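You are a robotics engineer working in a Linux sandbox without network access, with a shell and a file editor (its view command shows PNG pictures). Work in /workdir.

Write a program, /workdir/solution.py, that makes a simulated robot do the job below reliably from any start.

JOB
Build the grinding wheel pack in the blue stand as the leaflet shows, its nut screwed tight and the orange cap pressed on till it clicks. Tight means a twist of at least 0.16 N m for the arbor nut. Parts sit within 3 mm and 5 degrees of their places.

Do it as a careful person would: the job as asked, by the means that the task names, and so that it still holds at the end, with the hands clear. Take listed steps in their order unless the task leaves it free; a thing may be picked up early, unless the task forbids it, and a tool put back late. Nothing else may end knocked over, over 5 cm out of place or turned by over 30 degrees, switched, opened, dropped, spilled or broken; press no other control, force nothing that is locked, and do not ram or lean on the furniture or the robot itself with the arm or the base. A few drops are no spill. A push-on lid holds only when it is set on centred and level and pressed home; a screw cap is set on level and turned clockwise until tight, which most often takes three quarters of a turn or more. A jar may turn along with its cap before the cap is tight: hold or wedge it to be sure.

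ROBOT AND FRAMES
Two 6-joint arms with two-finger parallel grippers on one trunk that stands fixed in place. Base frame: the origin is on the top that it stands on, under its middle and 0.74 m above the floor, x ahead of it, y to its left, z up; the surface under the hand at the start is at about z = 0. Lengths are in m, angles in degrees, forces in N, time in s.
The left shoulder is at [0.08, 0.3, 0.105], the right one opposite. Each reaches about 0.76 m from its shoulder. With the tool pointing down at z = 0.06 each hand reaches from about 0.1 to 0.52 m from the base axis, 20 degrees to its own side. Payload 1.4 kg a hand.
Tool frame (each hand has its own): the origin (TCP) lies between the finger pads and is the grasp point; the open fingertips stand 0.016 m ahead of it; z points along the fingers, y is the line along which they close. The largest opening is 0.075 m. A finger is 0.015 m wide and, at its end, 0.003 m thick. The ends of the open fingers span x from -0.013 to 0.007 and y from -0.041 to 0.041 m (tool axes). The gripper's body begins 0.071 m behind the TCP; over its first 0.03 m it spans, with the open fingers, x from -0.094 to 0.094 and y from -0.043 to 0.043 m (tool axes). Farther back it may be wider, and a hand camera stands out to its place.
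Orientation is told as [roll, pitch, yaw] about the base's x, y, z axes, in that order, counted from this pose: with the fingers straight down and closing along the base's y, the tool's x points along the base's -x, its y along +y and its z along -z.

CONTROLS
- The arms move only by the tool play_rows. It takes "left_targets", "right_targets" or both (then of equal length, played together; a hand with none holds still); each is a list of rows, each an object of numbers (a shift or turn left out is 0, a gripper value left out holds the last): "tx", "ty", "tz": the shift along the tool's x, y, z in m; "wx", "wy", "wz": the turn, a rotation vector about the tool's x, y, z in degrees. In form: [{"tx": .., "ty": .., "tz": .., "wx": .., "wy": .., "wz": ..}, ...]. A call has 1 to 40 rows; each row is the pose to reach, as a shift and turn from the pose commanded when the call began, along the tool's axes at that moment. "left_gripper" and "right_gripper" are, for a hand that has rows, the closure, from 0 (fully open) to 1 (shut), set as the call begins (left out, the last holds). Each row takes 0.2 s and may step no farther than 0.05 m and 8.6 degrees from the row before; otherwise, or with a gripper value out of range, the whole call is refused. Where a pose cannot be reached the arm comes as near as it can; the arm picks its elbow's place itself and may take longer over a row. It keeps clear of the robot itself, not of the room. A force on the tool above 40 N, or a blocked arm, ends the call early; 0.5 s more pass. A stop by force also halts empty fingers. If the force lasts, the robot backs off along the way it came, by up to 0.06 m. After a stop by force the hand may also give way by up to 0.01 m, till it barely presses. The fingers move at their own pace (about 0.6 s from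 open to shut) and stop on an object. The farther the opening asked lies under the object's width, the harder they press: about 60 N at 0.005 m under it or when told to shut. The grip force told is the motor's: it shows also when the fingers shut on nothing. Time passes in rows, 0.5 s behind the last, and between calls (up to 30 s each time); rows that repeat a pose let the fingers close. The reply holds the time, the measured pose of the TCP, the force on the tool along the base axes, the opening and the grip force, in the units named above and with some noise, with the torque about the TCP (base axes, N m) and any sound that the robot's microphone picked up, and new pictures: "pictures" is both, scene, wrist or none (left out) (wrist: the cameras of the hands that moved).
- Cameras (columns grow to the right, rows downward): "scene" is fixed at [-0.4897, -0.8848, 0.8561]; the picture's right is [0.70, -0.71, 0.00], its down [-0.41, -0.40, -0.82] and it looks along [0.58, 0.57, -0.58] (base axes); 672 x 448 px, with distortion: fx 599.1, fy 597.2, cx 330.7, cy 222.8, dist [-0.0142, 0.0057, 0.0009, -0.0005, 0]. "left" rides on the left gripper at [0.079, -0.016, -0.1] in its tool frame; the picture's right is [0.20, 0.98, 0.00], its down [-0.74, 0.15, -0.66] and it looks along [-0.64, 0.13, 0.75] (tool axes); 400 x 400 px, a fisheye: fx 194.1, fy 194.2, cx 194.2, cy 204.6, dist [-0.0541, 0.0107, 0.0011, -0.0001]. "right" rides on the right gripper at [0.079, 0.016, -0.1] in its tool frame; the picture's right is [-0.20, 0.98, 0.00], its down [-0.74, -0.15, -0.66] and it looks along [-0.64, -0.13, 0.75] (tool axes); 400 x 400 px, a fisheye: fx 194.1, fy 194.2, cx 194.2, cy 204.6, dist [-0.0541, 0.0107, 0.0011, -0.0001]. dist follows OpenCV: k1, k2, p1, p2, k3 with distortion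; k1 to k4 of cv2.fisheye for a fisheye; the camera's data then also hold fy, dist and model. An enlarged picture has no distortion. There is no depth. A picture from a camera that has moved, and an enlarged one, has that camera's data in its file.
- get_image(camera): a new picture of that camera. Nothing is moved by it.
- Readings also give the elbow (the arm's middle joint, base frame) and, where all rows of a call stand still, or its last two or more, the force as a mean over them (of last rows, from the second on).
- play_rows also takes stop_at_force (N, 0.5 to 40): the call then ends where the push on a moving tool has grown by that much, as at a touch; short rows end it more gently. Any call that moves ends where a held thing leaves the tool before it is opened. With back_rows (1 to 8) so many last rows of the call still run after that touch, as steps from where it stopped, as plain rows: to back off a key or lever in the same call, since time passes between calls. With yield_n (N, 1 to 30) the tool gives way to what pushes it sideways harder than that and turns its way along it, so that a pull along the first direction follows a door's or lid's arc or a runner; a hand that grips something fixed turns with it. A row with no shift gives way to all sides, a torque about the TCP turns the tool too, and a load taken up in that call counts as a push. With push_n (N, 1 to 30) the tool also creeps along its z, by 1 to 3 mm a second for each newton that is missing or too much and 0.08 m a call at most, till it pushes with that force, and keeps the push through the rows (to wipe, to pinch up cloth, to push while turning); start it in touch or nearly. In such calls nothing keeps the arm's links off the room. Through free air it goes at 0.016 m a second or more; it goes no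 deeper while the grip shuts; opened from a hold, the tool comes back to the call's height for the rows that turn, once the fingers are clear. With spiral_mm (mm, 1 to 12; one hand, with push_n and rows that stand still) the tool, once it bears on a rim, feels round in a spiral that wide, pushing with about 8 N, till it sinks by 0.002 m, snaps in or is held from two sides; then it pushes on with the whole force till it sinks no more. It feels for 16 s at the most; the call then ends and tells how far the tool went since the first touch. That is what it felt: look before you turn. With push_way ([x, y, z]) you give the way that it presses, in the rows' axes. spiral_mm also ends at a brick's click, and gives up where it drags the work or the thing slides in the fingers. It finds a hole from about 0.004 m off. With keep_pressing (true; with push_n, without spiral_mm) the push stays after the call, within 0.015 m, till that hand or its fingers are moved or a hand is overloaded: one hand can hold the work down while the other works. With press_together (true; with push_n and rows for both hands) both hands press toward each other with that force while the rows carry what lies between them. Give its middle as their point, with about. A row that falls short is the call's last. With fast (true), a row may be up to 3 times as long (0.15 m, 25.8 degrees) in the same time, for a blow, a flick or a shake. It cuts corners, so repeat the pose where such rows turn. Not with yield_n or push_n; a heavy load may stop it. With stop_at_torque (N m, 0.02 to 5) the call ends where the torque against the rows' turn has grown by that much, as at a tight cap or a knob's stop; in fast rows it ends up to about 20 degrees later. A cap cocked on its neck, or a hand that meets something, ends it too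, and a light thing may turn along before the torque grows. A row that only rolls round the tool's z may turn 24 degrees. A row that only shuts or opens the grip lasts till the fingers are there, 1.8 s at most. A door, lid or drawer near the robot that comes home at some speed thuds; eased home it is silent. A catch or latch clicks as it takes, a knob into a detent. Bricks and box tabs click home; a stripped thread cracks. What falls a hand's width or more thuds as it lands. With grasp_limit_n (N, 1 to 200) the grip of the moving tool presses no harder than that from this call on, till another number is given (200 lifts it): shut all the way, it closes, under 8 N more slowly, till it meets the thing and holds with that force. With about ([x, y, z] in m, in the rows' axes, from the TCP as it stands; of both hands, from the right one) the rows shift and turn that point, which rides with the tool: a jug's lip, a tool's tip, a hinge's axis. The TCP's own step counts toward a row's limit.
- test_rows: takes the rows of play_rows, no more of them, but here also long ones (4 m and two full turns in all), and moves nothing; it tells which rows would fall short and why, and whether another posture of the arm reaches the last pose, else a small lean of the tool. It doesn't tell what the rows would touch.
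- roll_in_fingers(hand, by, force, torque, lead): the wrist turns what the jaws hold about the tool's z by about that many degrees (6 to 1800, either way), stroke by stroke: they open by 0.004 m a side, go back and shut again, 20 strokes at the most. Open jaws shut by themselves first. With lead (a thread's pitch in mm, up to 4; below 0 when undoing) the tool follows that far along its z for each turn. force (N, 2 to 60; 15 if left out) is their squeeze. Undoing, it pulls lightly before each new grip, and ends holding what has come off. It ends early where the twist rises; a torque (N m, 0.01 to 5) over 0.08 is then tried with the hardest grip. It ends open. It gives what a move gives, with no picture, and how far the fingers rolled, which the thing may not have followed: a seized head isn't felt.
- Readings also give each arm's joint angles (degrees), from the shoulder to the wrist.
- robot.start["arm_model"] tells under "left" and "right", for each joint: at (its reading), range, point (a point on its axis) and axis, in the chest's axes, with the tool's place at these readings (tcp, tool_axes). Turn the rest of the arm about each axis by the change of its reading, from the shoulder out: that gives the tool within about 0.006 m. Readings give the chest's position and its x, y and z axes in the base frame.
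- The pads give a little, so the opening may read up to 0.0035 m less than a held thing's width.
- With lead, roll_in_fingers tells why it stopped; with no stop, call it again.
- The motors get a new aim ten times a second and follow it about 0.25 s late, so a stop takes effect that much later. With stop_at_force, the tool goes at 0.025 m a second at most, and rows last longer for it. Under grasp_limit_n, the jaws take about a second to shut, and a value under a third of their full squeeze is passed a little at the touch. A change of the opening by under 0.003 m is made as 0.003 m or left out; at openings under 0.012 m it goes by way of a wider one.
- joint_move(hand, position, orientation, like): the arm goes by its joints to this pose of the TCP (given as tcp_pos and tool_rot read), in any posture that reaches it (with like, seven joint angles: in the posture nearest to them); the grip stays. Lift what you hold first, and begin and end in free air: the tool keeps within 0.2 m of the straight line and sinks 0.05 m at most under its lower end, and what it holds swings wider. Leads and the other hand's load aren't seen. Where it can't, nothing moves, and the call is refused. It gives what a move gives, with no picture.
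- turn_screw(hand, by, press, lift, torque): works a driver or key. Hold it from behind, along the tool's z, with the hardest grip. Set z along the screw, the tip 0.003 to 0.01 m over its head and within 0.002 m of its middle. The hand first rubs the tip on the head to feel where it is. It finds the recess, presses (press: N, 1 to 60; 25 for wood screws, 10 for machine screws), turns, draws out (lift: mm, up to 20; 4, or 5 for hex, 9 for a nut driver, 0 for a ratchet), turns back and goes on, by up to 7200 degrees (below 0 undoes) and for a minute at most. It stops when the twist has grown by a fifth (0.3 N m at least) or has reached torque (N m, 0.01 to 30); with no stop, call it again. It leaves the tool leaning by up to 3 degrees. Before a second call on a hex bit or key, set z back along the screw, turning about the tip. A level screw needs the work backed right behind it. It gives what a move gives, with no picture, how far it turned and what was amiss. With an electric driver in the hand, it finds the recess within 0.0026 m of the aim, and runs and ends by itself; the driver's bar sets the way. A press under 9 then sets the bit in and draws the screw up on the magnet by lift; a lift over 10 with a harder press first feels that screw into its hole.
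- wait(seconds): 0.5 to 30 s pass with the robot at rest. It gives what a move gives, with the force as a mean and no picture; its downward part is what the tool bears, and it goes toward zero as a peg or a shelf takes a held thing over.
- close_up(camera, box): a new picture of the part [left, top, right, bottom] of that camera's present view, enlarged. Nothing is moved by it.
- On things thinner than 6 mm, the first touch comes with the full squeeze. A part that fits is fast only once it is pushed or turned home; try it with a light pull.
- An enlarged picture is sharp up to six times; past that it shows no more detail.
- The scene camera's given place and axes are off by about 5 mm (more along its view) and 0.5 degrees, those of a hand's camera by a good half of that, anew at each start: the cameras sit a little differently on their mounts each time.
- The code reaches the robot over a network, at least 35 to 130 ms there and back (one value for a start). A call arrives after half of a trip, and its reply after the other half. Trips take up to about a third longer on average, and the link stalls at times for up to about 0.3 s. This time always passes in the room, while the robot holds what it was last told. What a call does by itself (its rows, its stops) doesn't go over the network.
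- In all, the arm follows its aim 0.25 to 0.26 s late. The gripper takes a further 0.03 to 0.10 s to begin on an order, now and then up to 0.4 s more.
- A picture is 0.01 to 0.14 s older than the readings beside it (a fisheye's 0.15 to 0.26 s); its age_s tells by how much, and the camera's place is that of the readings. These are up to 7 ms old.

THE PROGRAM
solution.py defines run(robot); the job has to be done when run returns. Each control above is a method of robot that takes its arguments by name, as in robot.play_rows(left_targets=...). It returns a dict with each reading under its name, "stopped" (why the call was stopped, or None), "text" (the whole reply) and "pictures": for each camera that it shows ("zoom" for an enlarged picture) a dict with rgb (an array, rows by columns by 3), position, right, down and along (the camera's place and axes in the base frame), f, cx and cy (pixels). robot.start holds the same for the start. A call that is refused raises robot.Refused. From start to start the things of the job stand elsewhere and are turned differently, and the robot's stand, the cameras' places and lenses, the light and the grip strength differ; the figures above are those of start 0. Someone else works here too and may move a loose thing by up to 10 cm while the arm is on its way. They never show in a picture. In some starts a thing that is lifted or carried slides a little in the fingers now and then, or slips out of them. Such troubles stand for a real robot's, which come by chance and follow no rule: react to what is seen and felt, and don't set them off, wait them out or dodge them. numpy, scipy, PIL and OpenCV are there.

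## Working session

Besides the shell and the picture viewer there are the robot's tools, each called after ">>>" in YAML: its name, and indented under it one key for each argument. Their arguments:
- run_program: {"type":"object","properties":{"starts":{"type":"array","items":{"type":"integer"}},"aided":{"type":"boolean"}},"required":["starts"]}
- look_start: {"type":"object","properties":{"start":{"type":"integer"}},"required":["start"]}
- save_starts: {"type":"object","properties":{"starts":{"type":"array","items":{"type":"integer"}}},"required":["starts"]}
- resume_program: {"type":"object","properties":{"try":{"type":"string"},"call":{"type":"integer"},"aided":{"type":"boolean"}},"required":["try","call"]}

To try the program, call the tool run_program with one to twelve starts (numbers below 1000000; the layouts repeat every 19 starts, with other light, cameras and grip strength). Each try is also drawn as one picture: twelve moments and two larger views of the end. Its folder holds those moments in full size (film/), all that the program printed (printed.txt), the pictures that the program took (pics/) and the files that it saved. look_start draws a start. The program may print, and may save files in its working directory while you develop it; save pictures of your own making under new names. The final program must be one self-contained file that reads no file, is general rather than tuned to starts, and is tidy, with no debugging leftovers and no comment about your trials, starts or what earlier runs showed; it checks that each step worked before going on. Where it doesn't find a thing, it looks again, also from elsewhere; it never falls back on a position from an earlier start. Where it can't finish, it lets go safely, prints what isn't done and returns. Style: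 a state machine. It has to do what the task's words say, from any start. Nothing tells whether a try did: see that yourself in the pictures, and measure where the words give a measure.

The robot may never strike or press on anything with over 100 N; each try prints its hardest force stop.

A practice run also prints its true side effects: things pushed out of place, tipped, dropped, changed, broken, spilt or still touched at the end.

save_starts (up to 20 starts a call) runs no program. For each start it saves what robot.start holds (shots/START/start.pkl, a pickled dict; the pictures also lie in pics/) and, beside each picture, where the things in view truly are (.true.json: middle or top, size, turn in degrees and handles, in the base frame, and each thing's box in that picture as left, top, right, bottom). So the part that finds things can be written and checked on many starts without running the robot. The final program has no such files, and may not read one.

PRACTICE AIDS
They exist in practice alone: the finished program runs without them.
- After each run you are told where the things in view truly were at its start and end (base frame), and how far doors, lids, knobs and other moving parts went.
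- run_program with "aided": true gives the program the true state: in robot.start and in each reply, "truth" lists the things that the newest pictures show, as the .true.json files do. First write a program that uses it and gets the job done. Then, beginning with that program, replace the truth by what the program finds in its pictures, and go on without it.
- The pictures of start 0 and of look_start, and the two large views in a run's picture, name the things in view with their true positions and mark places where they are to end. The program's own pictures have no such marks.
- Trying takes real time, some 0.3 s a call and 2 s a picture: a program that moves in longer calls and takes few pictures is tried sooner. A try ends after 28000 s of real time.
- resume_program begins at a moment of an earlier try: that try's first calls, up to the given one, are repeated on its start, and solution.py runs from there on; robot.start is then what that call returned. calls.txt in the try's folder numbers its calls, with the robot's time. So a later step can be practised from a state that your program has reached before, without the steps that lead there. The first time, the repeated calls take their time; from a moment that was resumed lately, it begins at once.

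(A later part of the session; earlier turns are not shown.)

>>> run_program:
  starts: [44,50,51,52,53,54,55,56,57,58,59,60]
  aided: true

```text
start 44: the program ran to its end; ended at 1204 s after 603 calls; force stops 0; side effects: none; picture: runs/041_start44/film.png
truly, at the start (base frame, m): arbor stand middle [0.248, -0.101, 0.023], turned -90.0 degrees; grinding arbor middle [0.298, -0.463, 0.087], turned -89.0 degrees; red spacer middle [0.297, -0.521, 0.009], turned 14.0 degrees; gold flat wheel middle [0.332, 0.037, 0.013], turned -23.0 degrees; blue spacer middle [0.153, -0.285, 0.012], turned -67.0 degrees; green bevel wheel middle [0.309, 0.213, 0.014], turned -92.0 degrees; red spacer middle [0.355, -0.38, 0.009], turned -105.0 degrees; purple cup wheel middle [0.477, 0.153, 0.009], turned 69.0 degrees; yellow spacer middle [0.413, -0.451, 0.011], turned -77.0 degrees; brass washer middle [0.062, 0.143, 0.004], turned -52.0 degrees; arbor nut middle [0.185, 0.221, 0.014], turned -113.0 degrees; thread cap middle [0.261, -0.218, 0.008], turned 5.0 degrees; spacer board middle [0.255, -0.378, 0.015], turned -89.0 degrees; leaflet middle [0.519, -0.116, 0.133], turned -92.0 degrees; duster middle [0.236, 0.392, 0.023], its own corners [[0.281, 0.43, 0.001], [0.337, 0.334, 0.002], [0.233, 0.406, 0.058], [0.212, 0.495, 0.001]], 23% lying open; wheel board middle [0.264, 0.129, 0.007], turned -92.0 degrees
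truly, at the end (base frame, m): arbor stand middle [0.248, -0.101, 0.023], turned -90.0 degrees; grinding arbor middle [0.248, -0.101, 0.103], turned 145.0 degrees; gold flat wheel middle [0.248, -0.101, 0.08], turned 113.0 degrees; blue spacer middle [0.248, -0.101, 0.093], turned -104.0 degrees; green bevel wheel middle [0.248, -0.101, 0.106], turned 20.0 degrees; red spacer middle [0.248, -0.101, 0.117], turned 114.0 degrees; purple cup wheel middle [0.248, -0.101, 0.131], turned -134.0 degrees; yellow spacer middle [0.248, -0.101, 0.139], turned 146.0 degrees; brass washer middle [0.248, -0.101, 0.154], turned 109.0 degrees; arbor nut middle [0.248, -0.101, 0.165], turned 75.0 degrees; thread cap middle [0.248, -0.101, 0.181], turned 38.0 degrees; duster middle [0.236, 0.392, 0.023], its own corners [[0.281, 0.43, 0.001], [0.337, 0.334, 0.002], [0.233, 0.406, 0.058], [0.212, 0.495, 0.001]], 23% lying open; spacer board middle [0.256, -0.38, 0.015], turned -90.0 degrees; wheel board middle [0.264, 0.129, 0.007], turned -92.0 degrees
setback 384 pick brass washer : the brass washer is not where it was expected
The wheel pack is built.
calls 603 cpu 114

start 50: the program ran to its end; ended at 1060 s after 552 calls; force stops 0; side effects: none; picture: runs/041_start50/film.png
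truly, at the start (base frame, m): arbor stand middle [0.295, 0.012, 0.023], turned -88.0 degrees; grinding arbor middle [0.363, -0.295, 0.087], turned -90.0 degrees; red spacer middle [0.479, -0.233, 0.005], turned -108.0 degrees; gold flat wheel middle [0.114, 0.152, 0.005], turned 170.0 degrees; blue spacer middle [0.244, -0.353, 0.012], turned 24.0 degrees; green bevel wheel middle [0.368, 0.338, 0.014], turned -90.0 degrees; red spacer middle [0.411, -0.405, 0.005], turned 126.0 degrees; purple cup wheel middle [0.38, 0.183, 0.017], turned 2.0 degrees; yellow spacer middle [0.223, -0.168, 0.016], turned 96.0 degrees; brass washer middle [0.495, 0.406, 0.004], turned 43.0 degrees; arbor nut middle [0.292, 0.193, 0.014], turned -32.0 degrees; thread cap middle [0.422, -0.145, 0.008], turned -118.0 degrees; wheel board middle [0.326, 0.253, 0.007], turned -90.0 degrees; spacer board middle [0.32, -0.21, 0.015], turned -90.0 degrees; duster middle [0.286, 0.542, 0.023], its own corners [[0.331, 0.58, 0.001], [0.387, 0.484, 0.002], [0.283, 0.556, 0.058], [0.262, 0.645, 0.001]], 23% lying open; leaflet middle [0.583, 0.022, 0.133], turned -95.0 degrees
truly, at the end (base frame, m): arbor stand middle [0.295, 0.011, 0.023], turned -87.0 degrees; grinding arbor middle [0.295, 0.011, 0.103], turned 129.0 degrees; gold flat wheel middle [0.295, 0.011, 0.08], turned -67.0 degrees; green bevel wheel middle [0.295, 0.012, 0.106], turned 24.0 degrees; purple cup wheel middle [0.295, 0.011, 0.131], turned 146.0 degrees; yellow spacer middle [0.295, 0.011, 0.139], turned -64.0 degrees; brass washer middle [0.295, 0.011, 0.154], turned 154.0 degrees; arbor nut middle [0.295, 0.011, 0.165], turned -172.0 degrees; thread cap middle [0.295, 0.011, 0.181], turned -68.0 degrees; duster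 middle [0.286, 0.542, 0.023], its own corners [[0.331, 0.58, 0.001], [0.387, 0.484, 0.002], [0.283, 0.556, 0.058], [0.262, 0.645, 0.001]], 23% lying open; wheel board middle [0.326, 0.253, 0.007], turned -90.0 degrees; spacer board middle [0.32, -0.21, 0.015], turned -90.0 degrees
setback 115 pick first red spacer : the first red spacer is not where it was expected
The wheel pack is built.
calls 552 cpu 73

start 51: the program ran to its end; ended at 1004 s after 527 calls; force stops 0; side effects: none; picture: runs/041_start51/film.png
truly, at the start (base frame, m): arbor stand middle [0.318, -0.088, 0.023], turned -88.0 degrees; grinding arbor middle [0.363, -0.395, 0.087], turned -90.0 degrees; gold flat wheel middle [0.072, 0.078, 0.005], turned 6.0 degrees; blue spacer middle [0.154, -0.114, 0.008], turned 140.0 degrees; green bevel wheel middle [0.38, 0.244, 0.014], turned -90.0 degrees; red spacer middle [0.235, -0.401, 0.013], turned -26.0 degrees; purple cup wheel middle [0.155, 0.063, 0.009], turned 97.0 degrees; yellow spacer middle [0.235, -0.343, 0.019], turned -81.0 degrees; brass washer middle [0.163, 0.22, 0.004], turned 143.0 degrees; arbor nut middle [0.36, 0.069, 0.014], turned 62.0 degrees; thread cap middle [0.309, -0.271, 0.016], turned 153.0 degrees; spacer board middle [0.32, -0.31, 0.015], turned -90.0 degrees; wheel board middle [0.338, 0.159, 0.007], turned -90.0 degrees; duster middle [0.286, 0.442, 0.023], its own corners [[0.331, 0.48, 0.001], [0.387, 0.384, 0.002], [0.283, 0.456, 0.058], [0.262, 0.545, 0.001]], 23% lying open; leaflet middle [0.584, -0.06, 0.133], turned -91.0 degrees
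truly, at the end (base frame, m): arbor stand middle [0.318, -0.088, 0.023], turned -88.0 degrees; grinding arbor middle [0.318, -0.088, 0.103], turned 143.0 degrees; red spacer middle [0.319, -0.088, 0.117], turned -127.0 degrees; gold flat wheel middle [0.319, -0.088, 0.08], turned -105.0 degrees; blue spacer middle [0.319, -0.088, 0.093], turned -25.0 degrees; green bevel wheel middle [0.319, -0.088, 0.106], turned 45.0 degrees; purple cup wheel middle [0.319, -0.088, 0.131], turned -74.0 degrees; yellow spacer middle [0.319, -0.088, 0.139], turned 179.0 degrees; brass washer middle [0.319, -0.088, 0.154], turned -121.0 degrees; arbor nut middle [0.318, -0.088, 0.165], turned -82.0 degrees; thread cap middle [0.318, -0.088, 0.181], turned -174.0 degrees; duster middle [0.286, 0.442, 0.023], its own corners [[0.331, 0.48, 0.001], [0.387, 0.384, 0.002], [0.283, 0.456, 0.058], [0.262, 0.545, 0.001]], 23% lying open; spacer board middle [0.32, -0.31, 0.015], turned -90.0 degrees; wheel board middle [0.338, 0.159, 0.007], turned -90.0 degrees
The wheel pack is built.
calls 527 cpu 69

start 52: the program ran to its end; ended at 1137 s after 594 calls; force stops 0; side effects: none; picture: runs/041_start52/film.png
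truly, at the start (base frame, m): arbor stand middle [0.221, -0.13, 0.023], turned -97.0 degrees; grinding arbor middle [0.313, -0.445, 0.087], turned -90.0 degrees; red spacer middle [0.296, -0.585, 0.005], turned 154.0 degrees; gold flat wheel middle [0.185, 0.056, 0.013], turned -168.0 degrees; blue spacer middle [0.058, -0.464, 0.008], turned -158.0 degrees; green bevel wheel middle [0.306, 0.198, 0.014], turned -89.0 degrees; red spacer middle [0.346, -0.237, 0.013], turned -58.0 degrees; purple cup wheel middle [0.12, 0.162, 0.009], turned 142.0 degrees; yellow spacer middle [0.341, -0.089, 0.011], turned -76.0 degrees; brass washer middle [0.33, 0.071, 0.012], turned 165.0 degrees; arbor nut middle [0.221, 0.231, 0.014], turned 140.0 degrees; thread cap middle [0.198, -0.443, 0.016], turned -159.0 degrees; spacer board middle [0.27, -0.36, 0.015], turned -90.0 degrees; duster middle [0.236, 0.392, 0.023], its own corners [[0.281, 0.43, 0.001], [0.337, 0.334, 0.002], [0.233, 0.406, 0.058], [0.212, 0.495, 0.001]], 23% lying open; leaflet middle [0.507, -0.101, 0.133], turned -86.0 degrees; wheel board middle [0.264, 0.112, 0.007], turned -89.0 degrees
truly, at the end (base frame, m): arbor stand middle [0.221, -0.13, 0.023], turned -97.0 degrees; grinding arbor middle [0.221, -0.13, 0.103], turned 141.0 degrees; gold flat wheel middle [0.221, -0.131, 0.08], turned -14.0 degrees; blue spacer middle [0.221, -0.131, 0.093], turned -174.0 degrees; green bevel wheel middle [0.221, -0.131, 0.106], turned 26.0 degrees; red spacer middle [0.221, -0.131, 0.117], turned 138.0 degrees; purple cup wheel middle [0.222, -0.13, 0.131], turned -122.0 degrees; yellow spacer middle [0.222, -0.131, 0.139], turned 74.0 degrees; brass washer middle [0.222, -0.13, 0.154], turned -60.0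 degrees; arbor nut middle [0.221, -0.13, 0.165], turned -105.0 degrees; thread cap middle [0.221, -0.13, 0.181], turned -43.0 degrees; duster middle [0.236, 0.392, 0.023], its own corners [[0.281, 0.43, 0.001], [0.337, 0.334, 0.002], [0.233, 0.406, 0.058], [0.212, 0.495, 0.001]], 23% lying open; spacer board middle [0.27, -0.36, 0.015], turned -90.0 degrees; wheel board middle [0.265, 0.112, 0.007], turned -89.0 degrees
setback 326 pick brass washer : the brass washer is not where it was expected
setback 375 align arbor nut : ): the held thing left the tool; the commanded pos
setback 397 align arbor nut : ): the held thing left the tool; the commanded pos
The wheel pack is built.
calls 594 cpu 74

start 53: the program ran to its end; ended at 1075 s after 545 calls; force stops 0; side effects: none; picture: runs/041_start53/film.png
truly, at the start (base frame, m): arbor stand middle [0.297, 0.033, 0.023], turned -88.0 degrees; grinding arbor middle [0.363, -0.295, 0.087], turned -90.0 degrees; red spacer middle [0.458, -0.275, 0.005], turned -28.0 degrees; gold flat wheel middle [0.289, 0.206, 0.013], turned -168.0 degrees; blue spacer middle [0.282, -0.185, 0.016], turned -101.0 degrees; green bevel wheel middle [0.354, 0.338, 0.014], turned -92.0 degrees; red spacer middle [0.227, -0.415, 0.005], turned -70.0 degrees; purple cup wheel middle [0.232, 0.361, 0.017], turned -21.0 degrees; yellow spacer middle [0.254, -0.088, 0.019], turned 14.0 degrees; brass washer middle [0.357, 0.454, 0.004], turned 174.0 degrees; arbor nut middle [0.527, 0.308, 0.006], turned 37.0 degrees; thread cap middle [0.087, -0.138, 0.008], turned -150.0 degrees; wheel board middle [0.309, 0.254, 0.007], turned -92.0 degrees; spacer board middle [0.32, -0.21, 0.015], turned -90.0 degrees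; duster middle [0.286, 0.542, 0.023], its own corners [[0.331, 0.58, 0.001], [0.387, 0.484, 0.002], [0.283, 0.556, 0.058], [0.262, 0.645, 0.001]], 23% lying open; leaflet middle [0.574, 0.04, 0.133], turned -90.0 degrees
truly, at the end (base frame, m): arbor stand middle [0.297, 0.033, 0.023], turned -88.0 degrees; grinding arbor middle [0.297, 0.033, 0.103], turned 123.0 degrees; gold flat wheel middle [0.297, 0.033, 0.08], turned -55.0 degrees; green bevel wheel middle [0.297, 0.033, 0.106], turned 13.0 degrees; purple cup wheel middle [0.297, 0.033, 0.131], turned 40.0 degrees; yellow spacer middle [0.297, 0.033, 0.139], turned -180.0 degrees; brass washer middle [0.297, 0.033, 0.154], turned -171.0 degrees; arbor nut middle [0.297, 0.033, 0.165], turned -78.0 degrees; thread cap middle [0.297, 0.033, 0.181], turned -146.0 degrees; duster middle [0.286, 0.542, 0.023], its own corners [[0.331, 0.58, 0.001], [0.387, 0.484, 0.002], [0.283, 0.556, 0.058], [0.262, 0.645, 0.001]], 23% lying open; wheel board middle [0.309, 0.254, 0.007], turned -92.0 degrees; spacer board middle [0.32, -0.21, 0.015], turned -90.0 degrees
setback 147 slide first red spacer : the first red spacer caught on its way down
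setback 257 pick second red spacer : the second red spacer is not where it was expected
The wheel pack is built.
calls 545 cpu 72

start 54: the program ran to its end; ended at 1047 s after 548 calls; force stops 0; side effects: none; picture: runs/041_start54/film.png
truly, at the start (base frame, m): arbor stand middle [0.287, -0.168, 0.023], turned -86.0 degrees; grinding arbor middle [0.363, -0.495, 0.087], turned -90.0 degrees; red spacer middle [0.22, -0.435, 0.009], turned 99.0 degrees; gold flat wheel middle [0.235, 0.162, 0.013], turned 116.0 degrees; blue spacer middle [0.282, -0.381, 0.016], turned -164.0 degrees; green bevel wheel middle [0.362, 0.155, 0.014], turned -90.0 degrees; red spacer middle [0.412, -0.227, 0.005], turned -50.0 degrees; purple cup wheel middle [0.135, 0.014, 0.009], turned 132.0 degrees; yellow spacer middle [0.359, -0.552, 0.015], turned -96.0 degrees; brass washer middle [0.421, -0.047, 0.009], turned -91.0 degrees; arbor nut middle [0.506, 0.169, 0.006], turned 139.0 degrees; thread cap middle [0.191, -0.286, 0.008], turned -36.0 degrees; duster middle [0.286, 0.342, 0.023], its own corners [[0.331, 0.38, 0.001], [0.387, 0.284, 0.002], [0.283, 0.356, 0.058], [0.262, 0.445, 0.001]], 23% lying open; spacer board middle [0.32, -0.41, 0.015], turned -90.0 degrees; leaflet middle [0.575, -0.164, 0.133], turned -91.0 degrees; wheel board middle [0.32, 0.07, 0.007], turned -90.0 degrees
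truly, at the end (base frame, m): arbor stand middle [0.287, -0.168, 0.023], turned -86.0 degrees; gold flat wheel middle [0.288, -0.168, 0.08], turned -122.0 degrees; blue spacer middle [0.288, -0.168, 0.093], turned 58.0 degrees; green bevel wheel middle [0.288, -0.168, 0.106], turned 22.0 degrees; purple cup wheel middle [0.288, -0.168, 0.131], turned 154.0 degrees; yellow spacer middle [0.288, -0.168, 0.139], turned 124.0 degrees; brass washer middle [0.288, -0.168, 0.154], turned 64.0 degrees; arbor nut middle [0.287, -0.168, 0.165], turned -115.0 degrees; thread cap middle [0.287, -0.168, 0.181], turned 78.0 degrees; duster middle [0.286, 0.342, 0.023], its own corners [[0.331, 0.38, 0.001], [0.387, 0.284, 0.002], [0.283, 0.356, 0.058], [0.262, 0.445, 0.001]], 23% lying open; spacer board middle [0.32, -0.41, 0.015], turned -90.0 degrees; wheel board middle [0.32, 0.07, 0.007], turned -90.0 degrees
The wheel pack is built.
calls 548 cpu 74

start 55: the simulator could not run this start; take another

start 56: the program ran to its end; ended at 1083 s after 544 calls; force stops 0; side effects: none; picture: runs/041_start56/film.png
truly, at the start (base frame, m): arbor stand middle [0.284, 0.113, 0.023], turned -94.0 degrees; grinding arbor middle [0.363, -0.195, 0.087], turned -90.0 degrees; red spacer middle [0.239, -0.286, 0.005], turned -64.0 degrees; gold flat wheel middle [0.314, 0.297, 0.013], turned 25.0 degrees; blue spacer middle [0.571, -0.129, 0.008], turned 160.0 degrees; green bevel wheel middle [0.363, 0.455, 0.014], turned -90.0 degrees; red spacer middle [0.174, -0.06, 0.005], turned -8.0 degrees; purple cup wheel middle [0.162, 0.332, 0.009], turned 86.0 degrees; yellow spacer middle [0.401, -0.074, 0.019], turned -23.0 degrees; brass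 washer middle [0.392, 0.334, 0.012], turned 37.0 degrees; arbor nut middle [0.487, 0.39, 0.006], turned 172.0 degrees; thread cap middle [0.336, -0.297, 0.008], turned 89.0 degrees; wheel board middle [0.32, 0.37, 0.007], turned -90.0 degrees; spacer board middle [0.32, -0.11, 0.015], turned -90.0 degrees; leaflet middle [0.582, 0.125, 0.133], turned -87.0 degrees; duster middle [0.286, 0.642, 0.023], its own corners [[0.331, 0.68, 0.001], [0.387, 0.584, 0.002], [0.283, 0.656, 0.058], [0.262, 0.745, 0.001]], 23% lying open
truly, at the end (base frame, m): arbor stand middle [0.284, 0.113, 0.023], turned -95.0 degrees; grinding arbor middle [0.284, 0.113, 0.103], turned 98.0 degrees; gold flat wheel middle [0.284, 0.113, 0.08], turned 117.0 degrees; green bevel wheel middle [0.284, 0.113, 0.106], turned -23.0 degrees; purple cup wheel middle [0.284, 0.113, 0.131], turned 155.0 degrees; yellow spacer middle [0.284, 0.113, 0.139], turned 145.0 degrees; brass washer middle [0.284, 0.113, 0.154], turned 130.0 degrees; arbor nut middle [0.284, 0.113, 0.165], turned 17.0 degrees; thread cap middle [0.284, 0.113, 0.181], turned 151.0 degrees; duster middle [0.286, 0.642, 0.023], its own corners [[0.331, 0.68, 0.001], [0.387, 0.584, 0.002], [0.283, 0.656, 0.058], [0.262, 0.745, 0.001]], 23% lying open; wheel board middle [0.32, 0.37, 0.007], turned -90.0 degrees; spacer board middle [0.32, -0.11, 0.015], turned -90.0 degrees
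The wheel pack is built.
calls 544 cpu 77

start 57: the program ran to its end; ended at 1116 s after 577 calls; force stops 0; side effects: none; picture: runs/041_start57/film.png
truly, at the start (base frame, m): arbor stand middle [0.298, -0.087, 0.023], turned -88.0 degrees; grinding arbor middle [0.363, -0.395, 0.087], turned -90.0 degrees; red spacer middle [0.398, -0.262, 0.013], turned 62.0 degrees; gold flat wheel middle [0.388, 0.064, 0.013], turned 117.0 degrees; blue spacer middle [0.411, -0.088, 0.008], turned -166.0 degrees; green bevel wheel middle [0.363, 0.255, 0.014], turned -90.0 degrees; red spacer middle [0.228, -0.253, 0.011], turned 53.0 degrees; purple cup wheel middle [0.16, 0.065, 0.009], turned -88.0 degrees; yellow spacer middle [0.137, -0.247, 0.011], turned 71.0 degrees; brass washer middle [0.49, 0.229, 0.004], turned 126.0 degrees; arbor nut middle [0.082, 0.131, 0.006], turned 92.0 degrees; thread cap middle [0.162, -0.507, 0.008], turned 155.0 degrees; spacer board middle [0.32, -0.31, 0.015], turned -90.0 degrees; wheel board middle [0.32, 0.17, 0.007], turned -90.0 degrees; duster middle [0.286, 0.442, 0.023], its own corners [[0.331, 0.48, 0.001], [0.387, 0.384, 0.002], [0.283, 0.456, 0.058], [0.262, 0.545, 0.001]], 23% lying open; leaflet middle [0.568, -0.076, 0.133], turned -95.0 degrees
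truly, at the end (base frame, m): arbor stand middle [0.298, -0.087, 0.023], turned -88.0 degrees; grinding arbor middle [0.298, -0.087, 0.103], turned 134.0 degrees; gold flat wheel middle [0.298, -0.087, 0.08], turned -96.0 degrees; green bevel wheel middle [0.298, -0.087, 0.106], turned 29.0 degrees; red spacer middle [0.298, -0.087, 0.117], turned -56.0 degrees; purple cup wheel middle [0.298, -0.087, 0.131], turned 52.0 degrees; yellow spacer middle [0.298, -0.087, 0.139], turned -73.0 degrees; brass washer middle [0.298, -0.087, 0.154], turned -116.0 degrees; arbor nut middle [0.298, -0.087, 0.165], turned -110.0 degrees; thread cap middle [0.298, -0.087, 0.181], turned -102.0 degrees; duster middle [0.286, 0.442, 0.023], its own corners [[0.331, 0.48, 0.001], [0.387, 0.384, 0.002], [0.283, 0.456, 0.058], [0.262, 0.545, 0.001]], 23% lying open; wheel board middle [0.32, 0.17, 0.007], turned -90.0 degrees; spacer board middle [0.32, -0.31, 0.015], turned -90.0 degrees
setback 281 pick purple cup wheel : ): the held thing left the tool; the commanded pos
The wheel pack is built.
calls 577 cpu 94

start 58: the program ran to its end; ended at 1016 s after 520 calls; force stops 0; side effects: none; picture: runs/041_start58/film.png
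truly, at the start (base frame, m): arbor stand middle [0.31, 0.021, 0.023], turned -92.0 degrees; grinding arbor middle [0.363, -0.295, 0.087], turned -90.0 degrees; red spacer middle [0.262, -0.328, 0.013], turned 22.0 degrees; gold flat wheel middle [0.339, 0.155, 0.013], turned -30.0 degrees; blue spacer middle [0.098, -0.132, 0.008], turned 111.0 degrees; green bevel wheel middle [0.372, 0.346, 0.014], turned -91.0 degrees; red spacer middle [0.459, -0.251, 0.005], turned -8.0 degrees; purple cup wheel middle [0.182, 0.302, 0.009], turned 165.0 degrees; yellow spacer middle [0.2, -0.123, 0.011], turned -24.0 degrees; brass washer middle [0.432, 0.134, 0.008], turned 0.0 degrees; arbor nut middle [0.512, 0.312, 0.006], turned -141.0 degrees; thread cap middle [0.164, -0.011, 0.008], turned 136.0 degrees; wheel board middle [0.328, 0.262, 0.007], turned -91.0 degrees; spacer board middle [0.32, -0.21, 0.015], turned -90.0 degrees; duster middle [0.286, 0.542, 0.023], its own corners [[0.331, 0.58, 0.001], [0.387, 0.484, 0.002], [0.283, 0.556, 0.058], [0.262, 0.645, 0.001]], 23% lying open; leaflet middle [0.566, 0.049, 0.133], turned -91.0 degrees
truly, at the end (base frame, m): arbor stand middle [0.31, 0.021, 0.023], turned -92.0 degrees; grinding arbor middle [0.309, 0.021, 0.103], turned 100.0 degrees; gold flat wheel middle [0.309, 0.021, 0.08], turned 89.0 degrees; green bevel wheel middle [0.309, 0.021, 0.106], turned -6.0 degrees; purple cup wheel middle [0.309, 0.021, 0.131], turned -136.0 degrees; yellow spacer middle [0.309, 0.021, 0.139], turned 134.0 degrees; brass washer middle [0.309, 0.021, 0.154], turned 95.0 degrees; arbor nut middle [0.309, 0.021, 0.165], turned 71.0 degrees; thread cap middle [0.309, 0.021, 0.181], turned 160.0 degrees; duster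 middle [0.286, 0.542, 0.023], its own corners [[0.331, 0.58, 0.001], [0.387, 0.484, 0.002], [0.283, 0.556, 0.058], [0.262, 0.645, 0.001]], 23% lying open; wheel board middle [0.328, 0.261, 0.007], turned -91.0 degrees; spacer board middle [0.32, -0.21, 0.015], turned -90.0 degrees
The wheel pack is built.
calls 520 cpu 71

start 59: the program ran to its end; ended at 1043 s after 560 calls; force stops 0; side effects: none; picture: runs/041_start59/film.png
truly, at the start (base frame, m): arbor stand middle [0.315, 0.148, 0.023], turned -87.0 degrees; grinding arbor middle [0.363, -0.195, 0.087], turned -90.0 degrees; red spacer middle [0.334, -0.054, 0.013], turned -11.0 degrees; gold flat wheel middle [0.322, 0.278, 0.013], turned 12.0 degrees; blue spacer middle [0.258, -0.284, 0.008], turned 41.0 degrees; green bevel wheel middle [0.363, 0.455, 0.014], turned -90.0 degrees; red spacer middle [0.176, -0.047, 0.005], turned -46.0 degrees; purple cup wheel middle [0.096, 0.475, 0.009], turned 66.0 degrees; yellow spacer middle [0.47, -0.243, 0.011], turned 22.0 degrees; brass washer middle [0.169, 0.247, 0.004], turned -109.0 degrees; arbor nut middle [0.471, 0.53, 0.006], turned 165.0 degrees; thread cap middle [0.279, -0.195, 0.016], turned 103.0 degrees; wheel board middle [0.32, 0.37, 0.007], turned -90.0 degrees; leaflet middle [0.557, 0.134, 0.133], turned -94.0 degrees; spacer board middle [0.32, -0.11, 0.015], turned -90.0 degrees; duster middle [0.286, 0.642, 0.023], its own corners [[0.331, 0.68, 0.001], [0.387, 0.584, 0.002], [0.283, 0.656, 0.058], [0.262, 0.745, 0.001]], 23% lying open
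truly, at the end (base frame, m): arbor stand middle [0.315, 0.148, 0.023], turned -87.0 degrees; grinding arbor middle [0.315, 0.148, 0.103], turned 91.0 degrees; gold flat wheel middle [0.314, 0.148, 0.08], turned 125.0 degrees; blue spacer middle [0.314, 0.148, 0.093], turned -102.0 degrees; green bevel wheel middle [0.314, 0.148, 0.106], turned -11.0 degrees; red spacer middle [0.314, 0.148, 0.07], turned 135.0 degrees; purple cup wheel middle [0.314, 0.147, 0.131], turned 61.0 degrees; yellow spacer middle [0.314, 0.147, 0.139], turned -140.0 degrees; brass washer middle [0.315, 0.147, 0.154], turned -34.0 degrees; arbor nut middle [0.315, 0.148, 0.165], turned -63.0 degrees; thread cap middle [0.315, 0.148, 0.181], turned 158.0 degrees; wheel board middle [0.32, 0.37, 0.007], turned -90.0 degrees; duster middle [0.286, 0.642, 0.023], its own corners [[0.331, 0.68, 0.001], [0.387, 0.584, 0.002], [0.283, 0.656, 0.058], [0.262, 0.745, 0.001]], 23% lying open; spacer board middle [0.32, -0.11, 0.015], turned -90.0 degrees
setback 313 pick yellow spacer : the yellow spacer is not where it was expected
The wheel pack is built.
calls 560 cpu 74

start 60: the program ran to its end; ended at 1053 s after 562 calls; force stops 0; side effects: none; picture: runs/041_start60/film.png
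truly, at the start (base frame, m): arbor stand middle [0.266, 0.132, 0.023], turned -90.0 degrees; grinding arbor middle [0.363, -0.195, 0.087], turned -90.0 degrees; red spacer middle [0.241, -0.14, 0.013], turned 16.0 degrees; gold flat wheel middle [0.254, 0.256, 0.013], turned 78.0 degrees; blue spacer middle [0.404, 0.06, 0.008], turned -7.0 degrees; green bevel wheel middle [0.363, 0.455, 0.014], turned -90.0 degrees; red spacer middle [0.415, -0.121, 0.01], turned 169.0 degrees; purple cup wheel middle [0.171, 0.345, 0.009], turned -14.0 degrees; yellow spacer middle [0.454, -0.186, 0.011], turned 42.0 degrees; brass washer middle [0.4, 0.379, 0.012], turned -17.0 degrees; arbor nut middle [0.457, 0.463, 0.006], turned 55.0 degrees; thread cap middle [0.071, -0.126, 0.008], turned 157.0 degrees; wheel board middle [0.32, 0.37, 0.007], turned -90.0 degrees; spacer board middle [0.32, -0.11, 0.015], turned -90.0 degrees; leaflet middle [0.578, 0.103, 0.133], turned -96.0 degrees; duster middle [0.286, 0.642, 0.023], its own corners [[0.331, 0.68, 0.001], [0.387, 0.584, 0.002], [0.283, 0.656, 0.058], [0.262, 0.745, 0.001]], 23% lying open
truly, at the end (base frame, m): arbor stand middle [0.266, 0.132, 0.023], turned -90.0 degrees; grinding arbor middle [0.265, 0.132, 0.103], turned 92.0 degrees; gold flat wheel middle [0.265, 0.133, 0.08], turned 160.0 degrees; green bevel wheel middle [0.265, 0.132, 0.106], turned -20.0 degrees; purple cup wheel middle [0.265, 0.132, 0.131], turned 29.0 degrees; yellow spacer middle [0.265, 0.132, 0.139], turned -133.0 degrees; brass washer middle [0.265, 0.132, 0.154], turned 68.0 degrees; arbor nut middle [0.265, 0.132, 0.165], turned -175.0 degrees; thread cap middle [0.265, 0.132, 0.181], turned -122.0 degrees; wheel board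 middle [0.32, 0.37, 0.007], turned -90.0 degrees; duster middle [0.286, 0.642, 0.023], its own corners [[0.331, 0.68, 0.001], [0.387, 0.584, 0.002], [0.283, 0.656, 0.058], [0.262, 0.745, 0.001]], 23% lying open; spacer board middle [0.32, -0.11, 0.015], turned -90.0 degrees
The wheel pack is built.
calls 562 cpu 74
```

```bash
cd /workdir; cp solution.py dev/solution_041.py; cat tw.py; python3 tw.py '041*' | cut -c1-250; grep twist runs/041_start58/log.txt | tail -12
```

```text
import sys,glob,re
for d in sorted(glob.glob('/workdir/runs/'+sys.argv[1])):
    L=open(d+'/log.txt').read().split('\n'); o=[]; prev=None
    for l in L:
        if '== tighten' in l: o.append('|T')
        if '== screw' in l: o.append('|S')
        m=re.search(r'twist push (\S+) Tz (\S+) z (\S+).*?(?:rel (\S+))?$',l)
        if m:
            rel=float(m[4]) if m[4] else None
            dr='' if prev is None or rel is None else '/%d'%((prev-rel+90)%360-90); prev=rel
            o.append('%d%s'%(round(float(m[2])*100),dr))
    print(d.split('start')[1],len(o),' '.join(o[-int(sys.argv[2]) if sys.argv[2:] else -13:]))
44 26 11/110 10/110 13/110 10/110 12/109 10/111 10/109 24/62 21/2 |T 5/0 29/8 26/4
50 29 13/95 12/94 14/95 10/95 10/95 7/95 12/94 25/54 27/1 |T 11/0 34/10 33/2
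51 26 15/110 10/109 13/110 16/110 12/109 13/108 14/111 26/67 20/-1 |T 10/1 32/7 36/5
52 28 17/99 15/100 16/101 18/100 17/100 13/99 14/103 28/45 28/-1 |T 13/0 32/9 38/4
53 26 10/110 12/109 12/110 14/110 14/109 10/109 15/110 23/65 26/2 |T 11/0 37/8 34/3
54 26 14/109 15/110 16/109 12/110 14/109 10/109 9/110 18/67 25/1 |T 13/1 28/11 37/1
56 26 15/109 16/110 12/110 12/109 13/110 11/112 15/108 28/57 22/1 |T 10/-1 30/8 32/5
57 26 11/109 12/110 10/108 12/109 11/109 11/110 10/110 20/68 26/1 |T 13/1 30/6 32/5
58 26 16/109 17/111 18/110 14/110 16/110 16/110 14/110 33/57 27/1 |T 13/-1 32/9 38/3
59 26 15/110 15/109 13/110 17/110 14/110 12/110 14/110 35/63 25/0 |T 13/0 39/10 41/3
60 26 16/109 14/110 14/111 15/110 15/109 15/110 17/110 24/57 27/1 |T 12/0 37/9 42/4
[431 810s]   twist push 10 Tz 0.16 z 161.6 r nut [0.31, 0.021, 0.168] y-63.0 t0 | arbor [0.31, 0.021, 0.103] y-45.0 t0 rel 342.0
[436 826s]   twist push 10 Tz 0.17 z 160.9 r nut [0.31, 0.021, 0.168] y-174.0 t0 | arbor [0.31, 0.021, 0.103] y-45.0 t0 rel 231.0
[441 841s]   twist push 10 Tz 0.18 z 160.6 r nut [0.31, 0.021, 0.167] y75.0 t1 | arbor [0.31, 0.021, 0.103] y-46.0 t0 rel 121.0
[446 857s]   twist push 10 Tz 0.14 z 160.0 r nut [0.311, 0.02, 0.167] y-35.0 t1 | arbor [0.31, 0.021, 0.103] y-46.0 t1 rel 11.0
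[451 872s]   twist push 10 Tz 0.16 z 159.7 r nut [0.31, 0.021, 0.166] y-145.0 t1 | arbor [0.31, 0.021, 0.103] y-46.0 t1 rel 261.0
[456 887s]   twist push 10 Tz 0.16 z 158.7 r nut [0.31, 0.021, 0.166] y104.0 t1 | arbor [0.31, 0.021, 0.103] y-47.0 t1 rel 151.0
[461 903s]   twist push 10 Tz 0.14 z 159.5 r nut [0.31, 0.021, 0.165] y-6.0 t0 | arbor [0.309, 0.021, 0.103] y-47.0 t0 rel 41.0
[466 918s]   twist push 10 Tz 0.33 z 158.3 r nut [0.31, 0.022, 0.165] y-116.0 t0 | arbor [0.31, 0.022, 0.103] y-100.0 t0 rel 344.0
[471 934s]   twist push 10 Tz 0.27 z 158.3 r nut [0.311, 0.021, 0.165] y135.0 t1 | arbor [0.31, 0.021, 0.103] y152.0 t1 rel 343.0
[475 943s]   twist push 0.0 Tz 0.13 z 158.9 r nut [0.31, 0.021, 0.165] y135.0 t0 | arbor [0.31, 0.021, 0.103] y151.0 t0 rel 344.0
[480 954s]   twist push 27 Tz 0.32 z 147.8 r nut [0.309, 0.021, 0.165] y102.0 t0 | arbor [0.309, 0.021, 0.103] y127.0 t0 rel 335.0
[486 966s]   twist push 31 Tz 0.38 z 146.7 r nut [0.309, 0.021, 0.165] y73.0 t0 | arbor [0.309, 0.021, 0.103] y101.0 t0 rel 332.0
```

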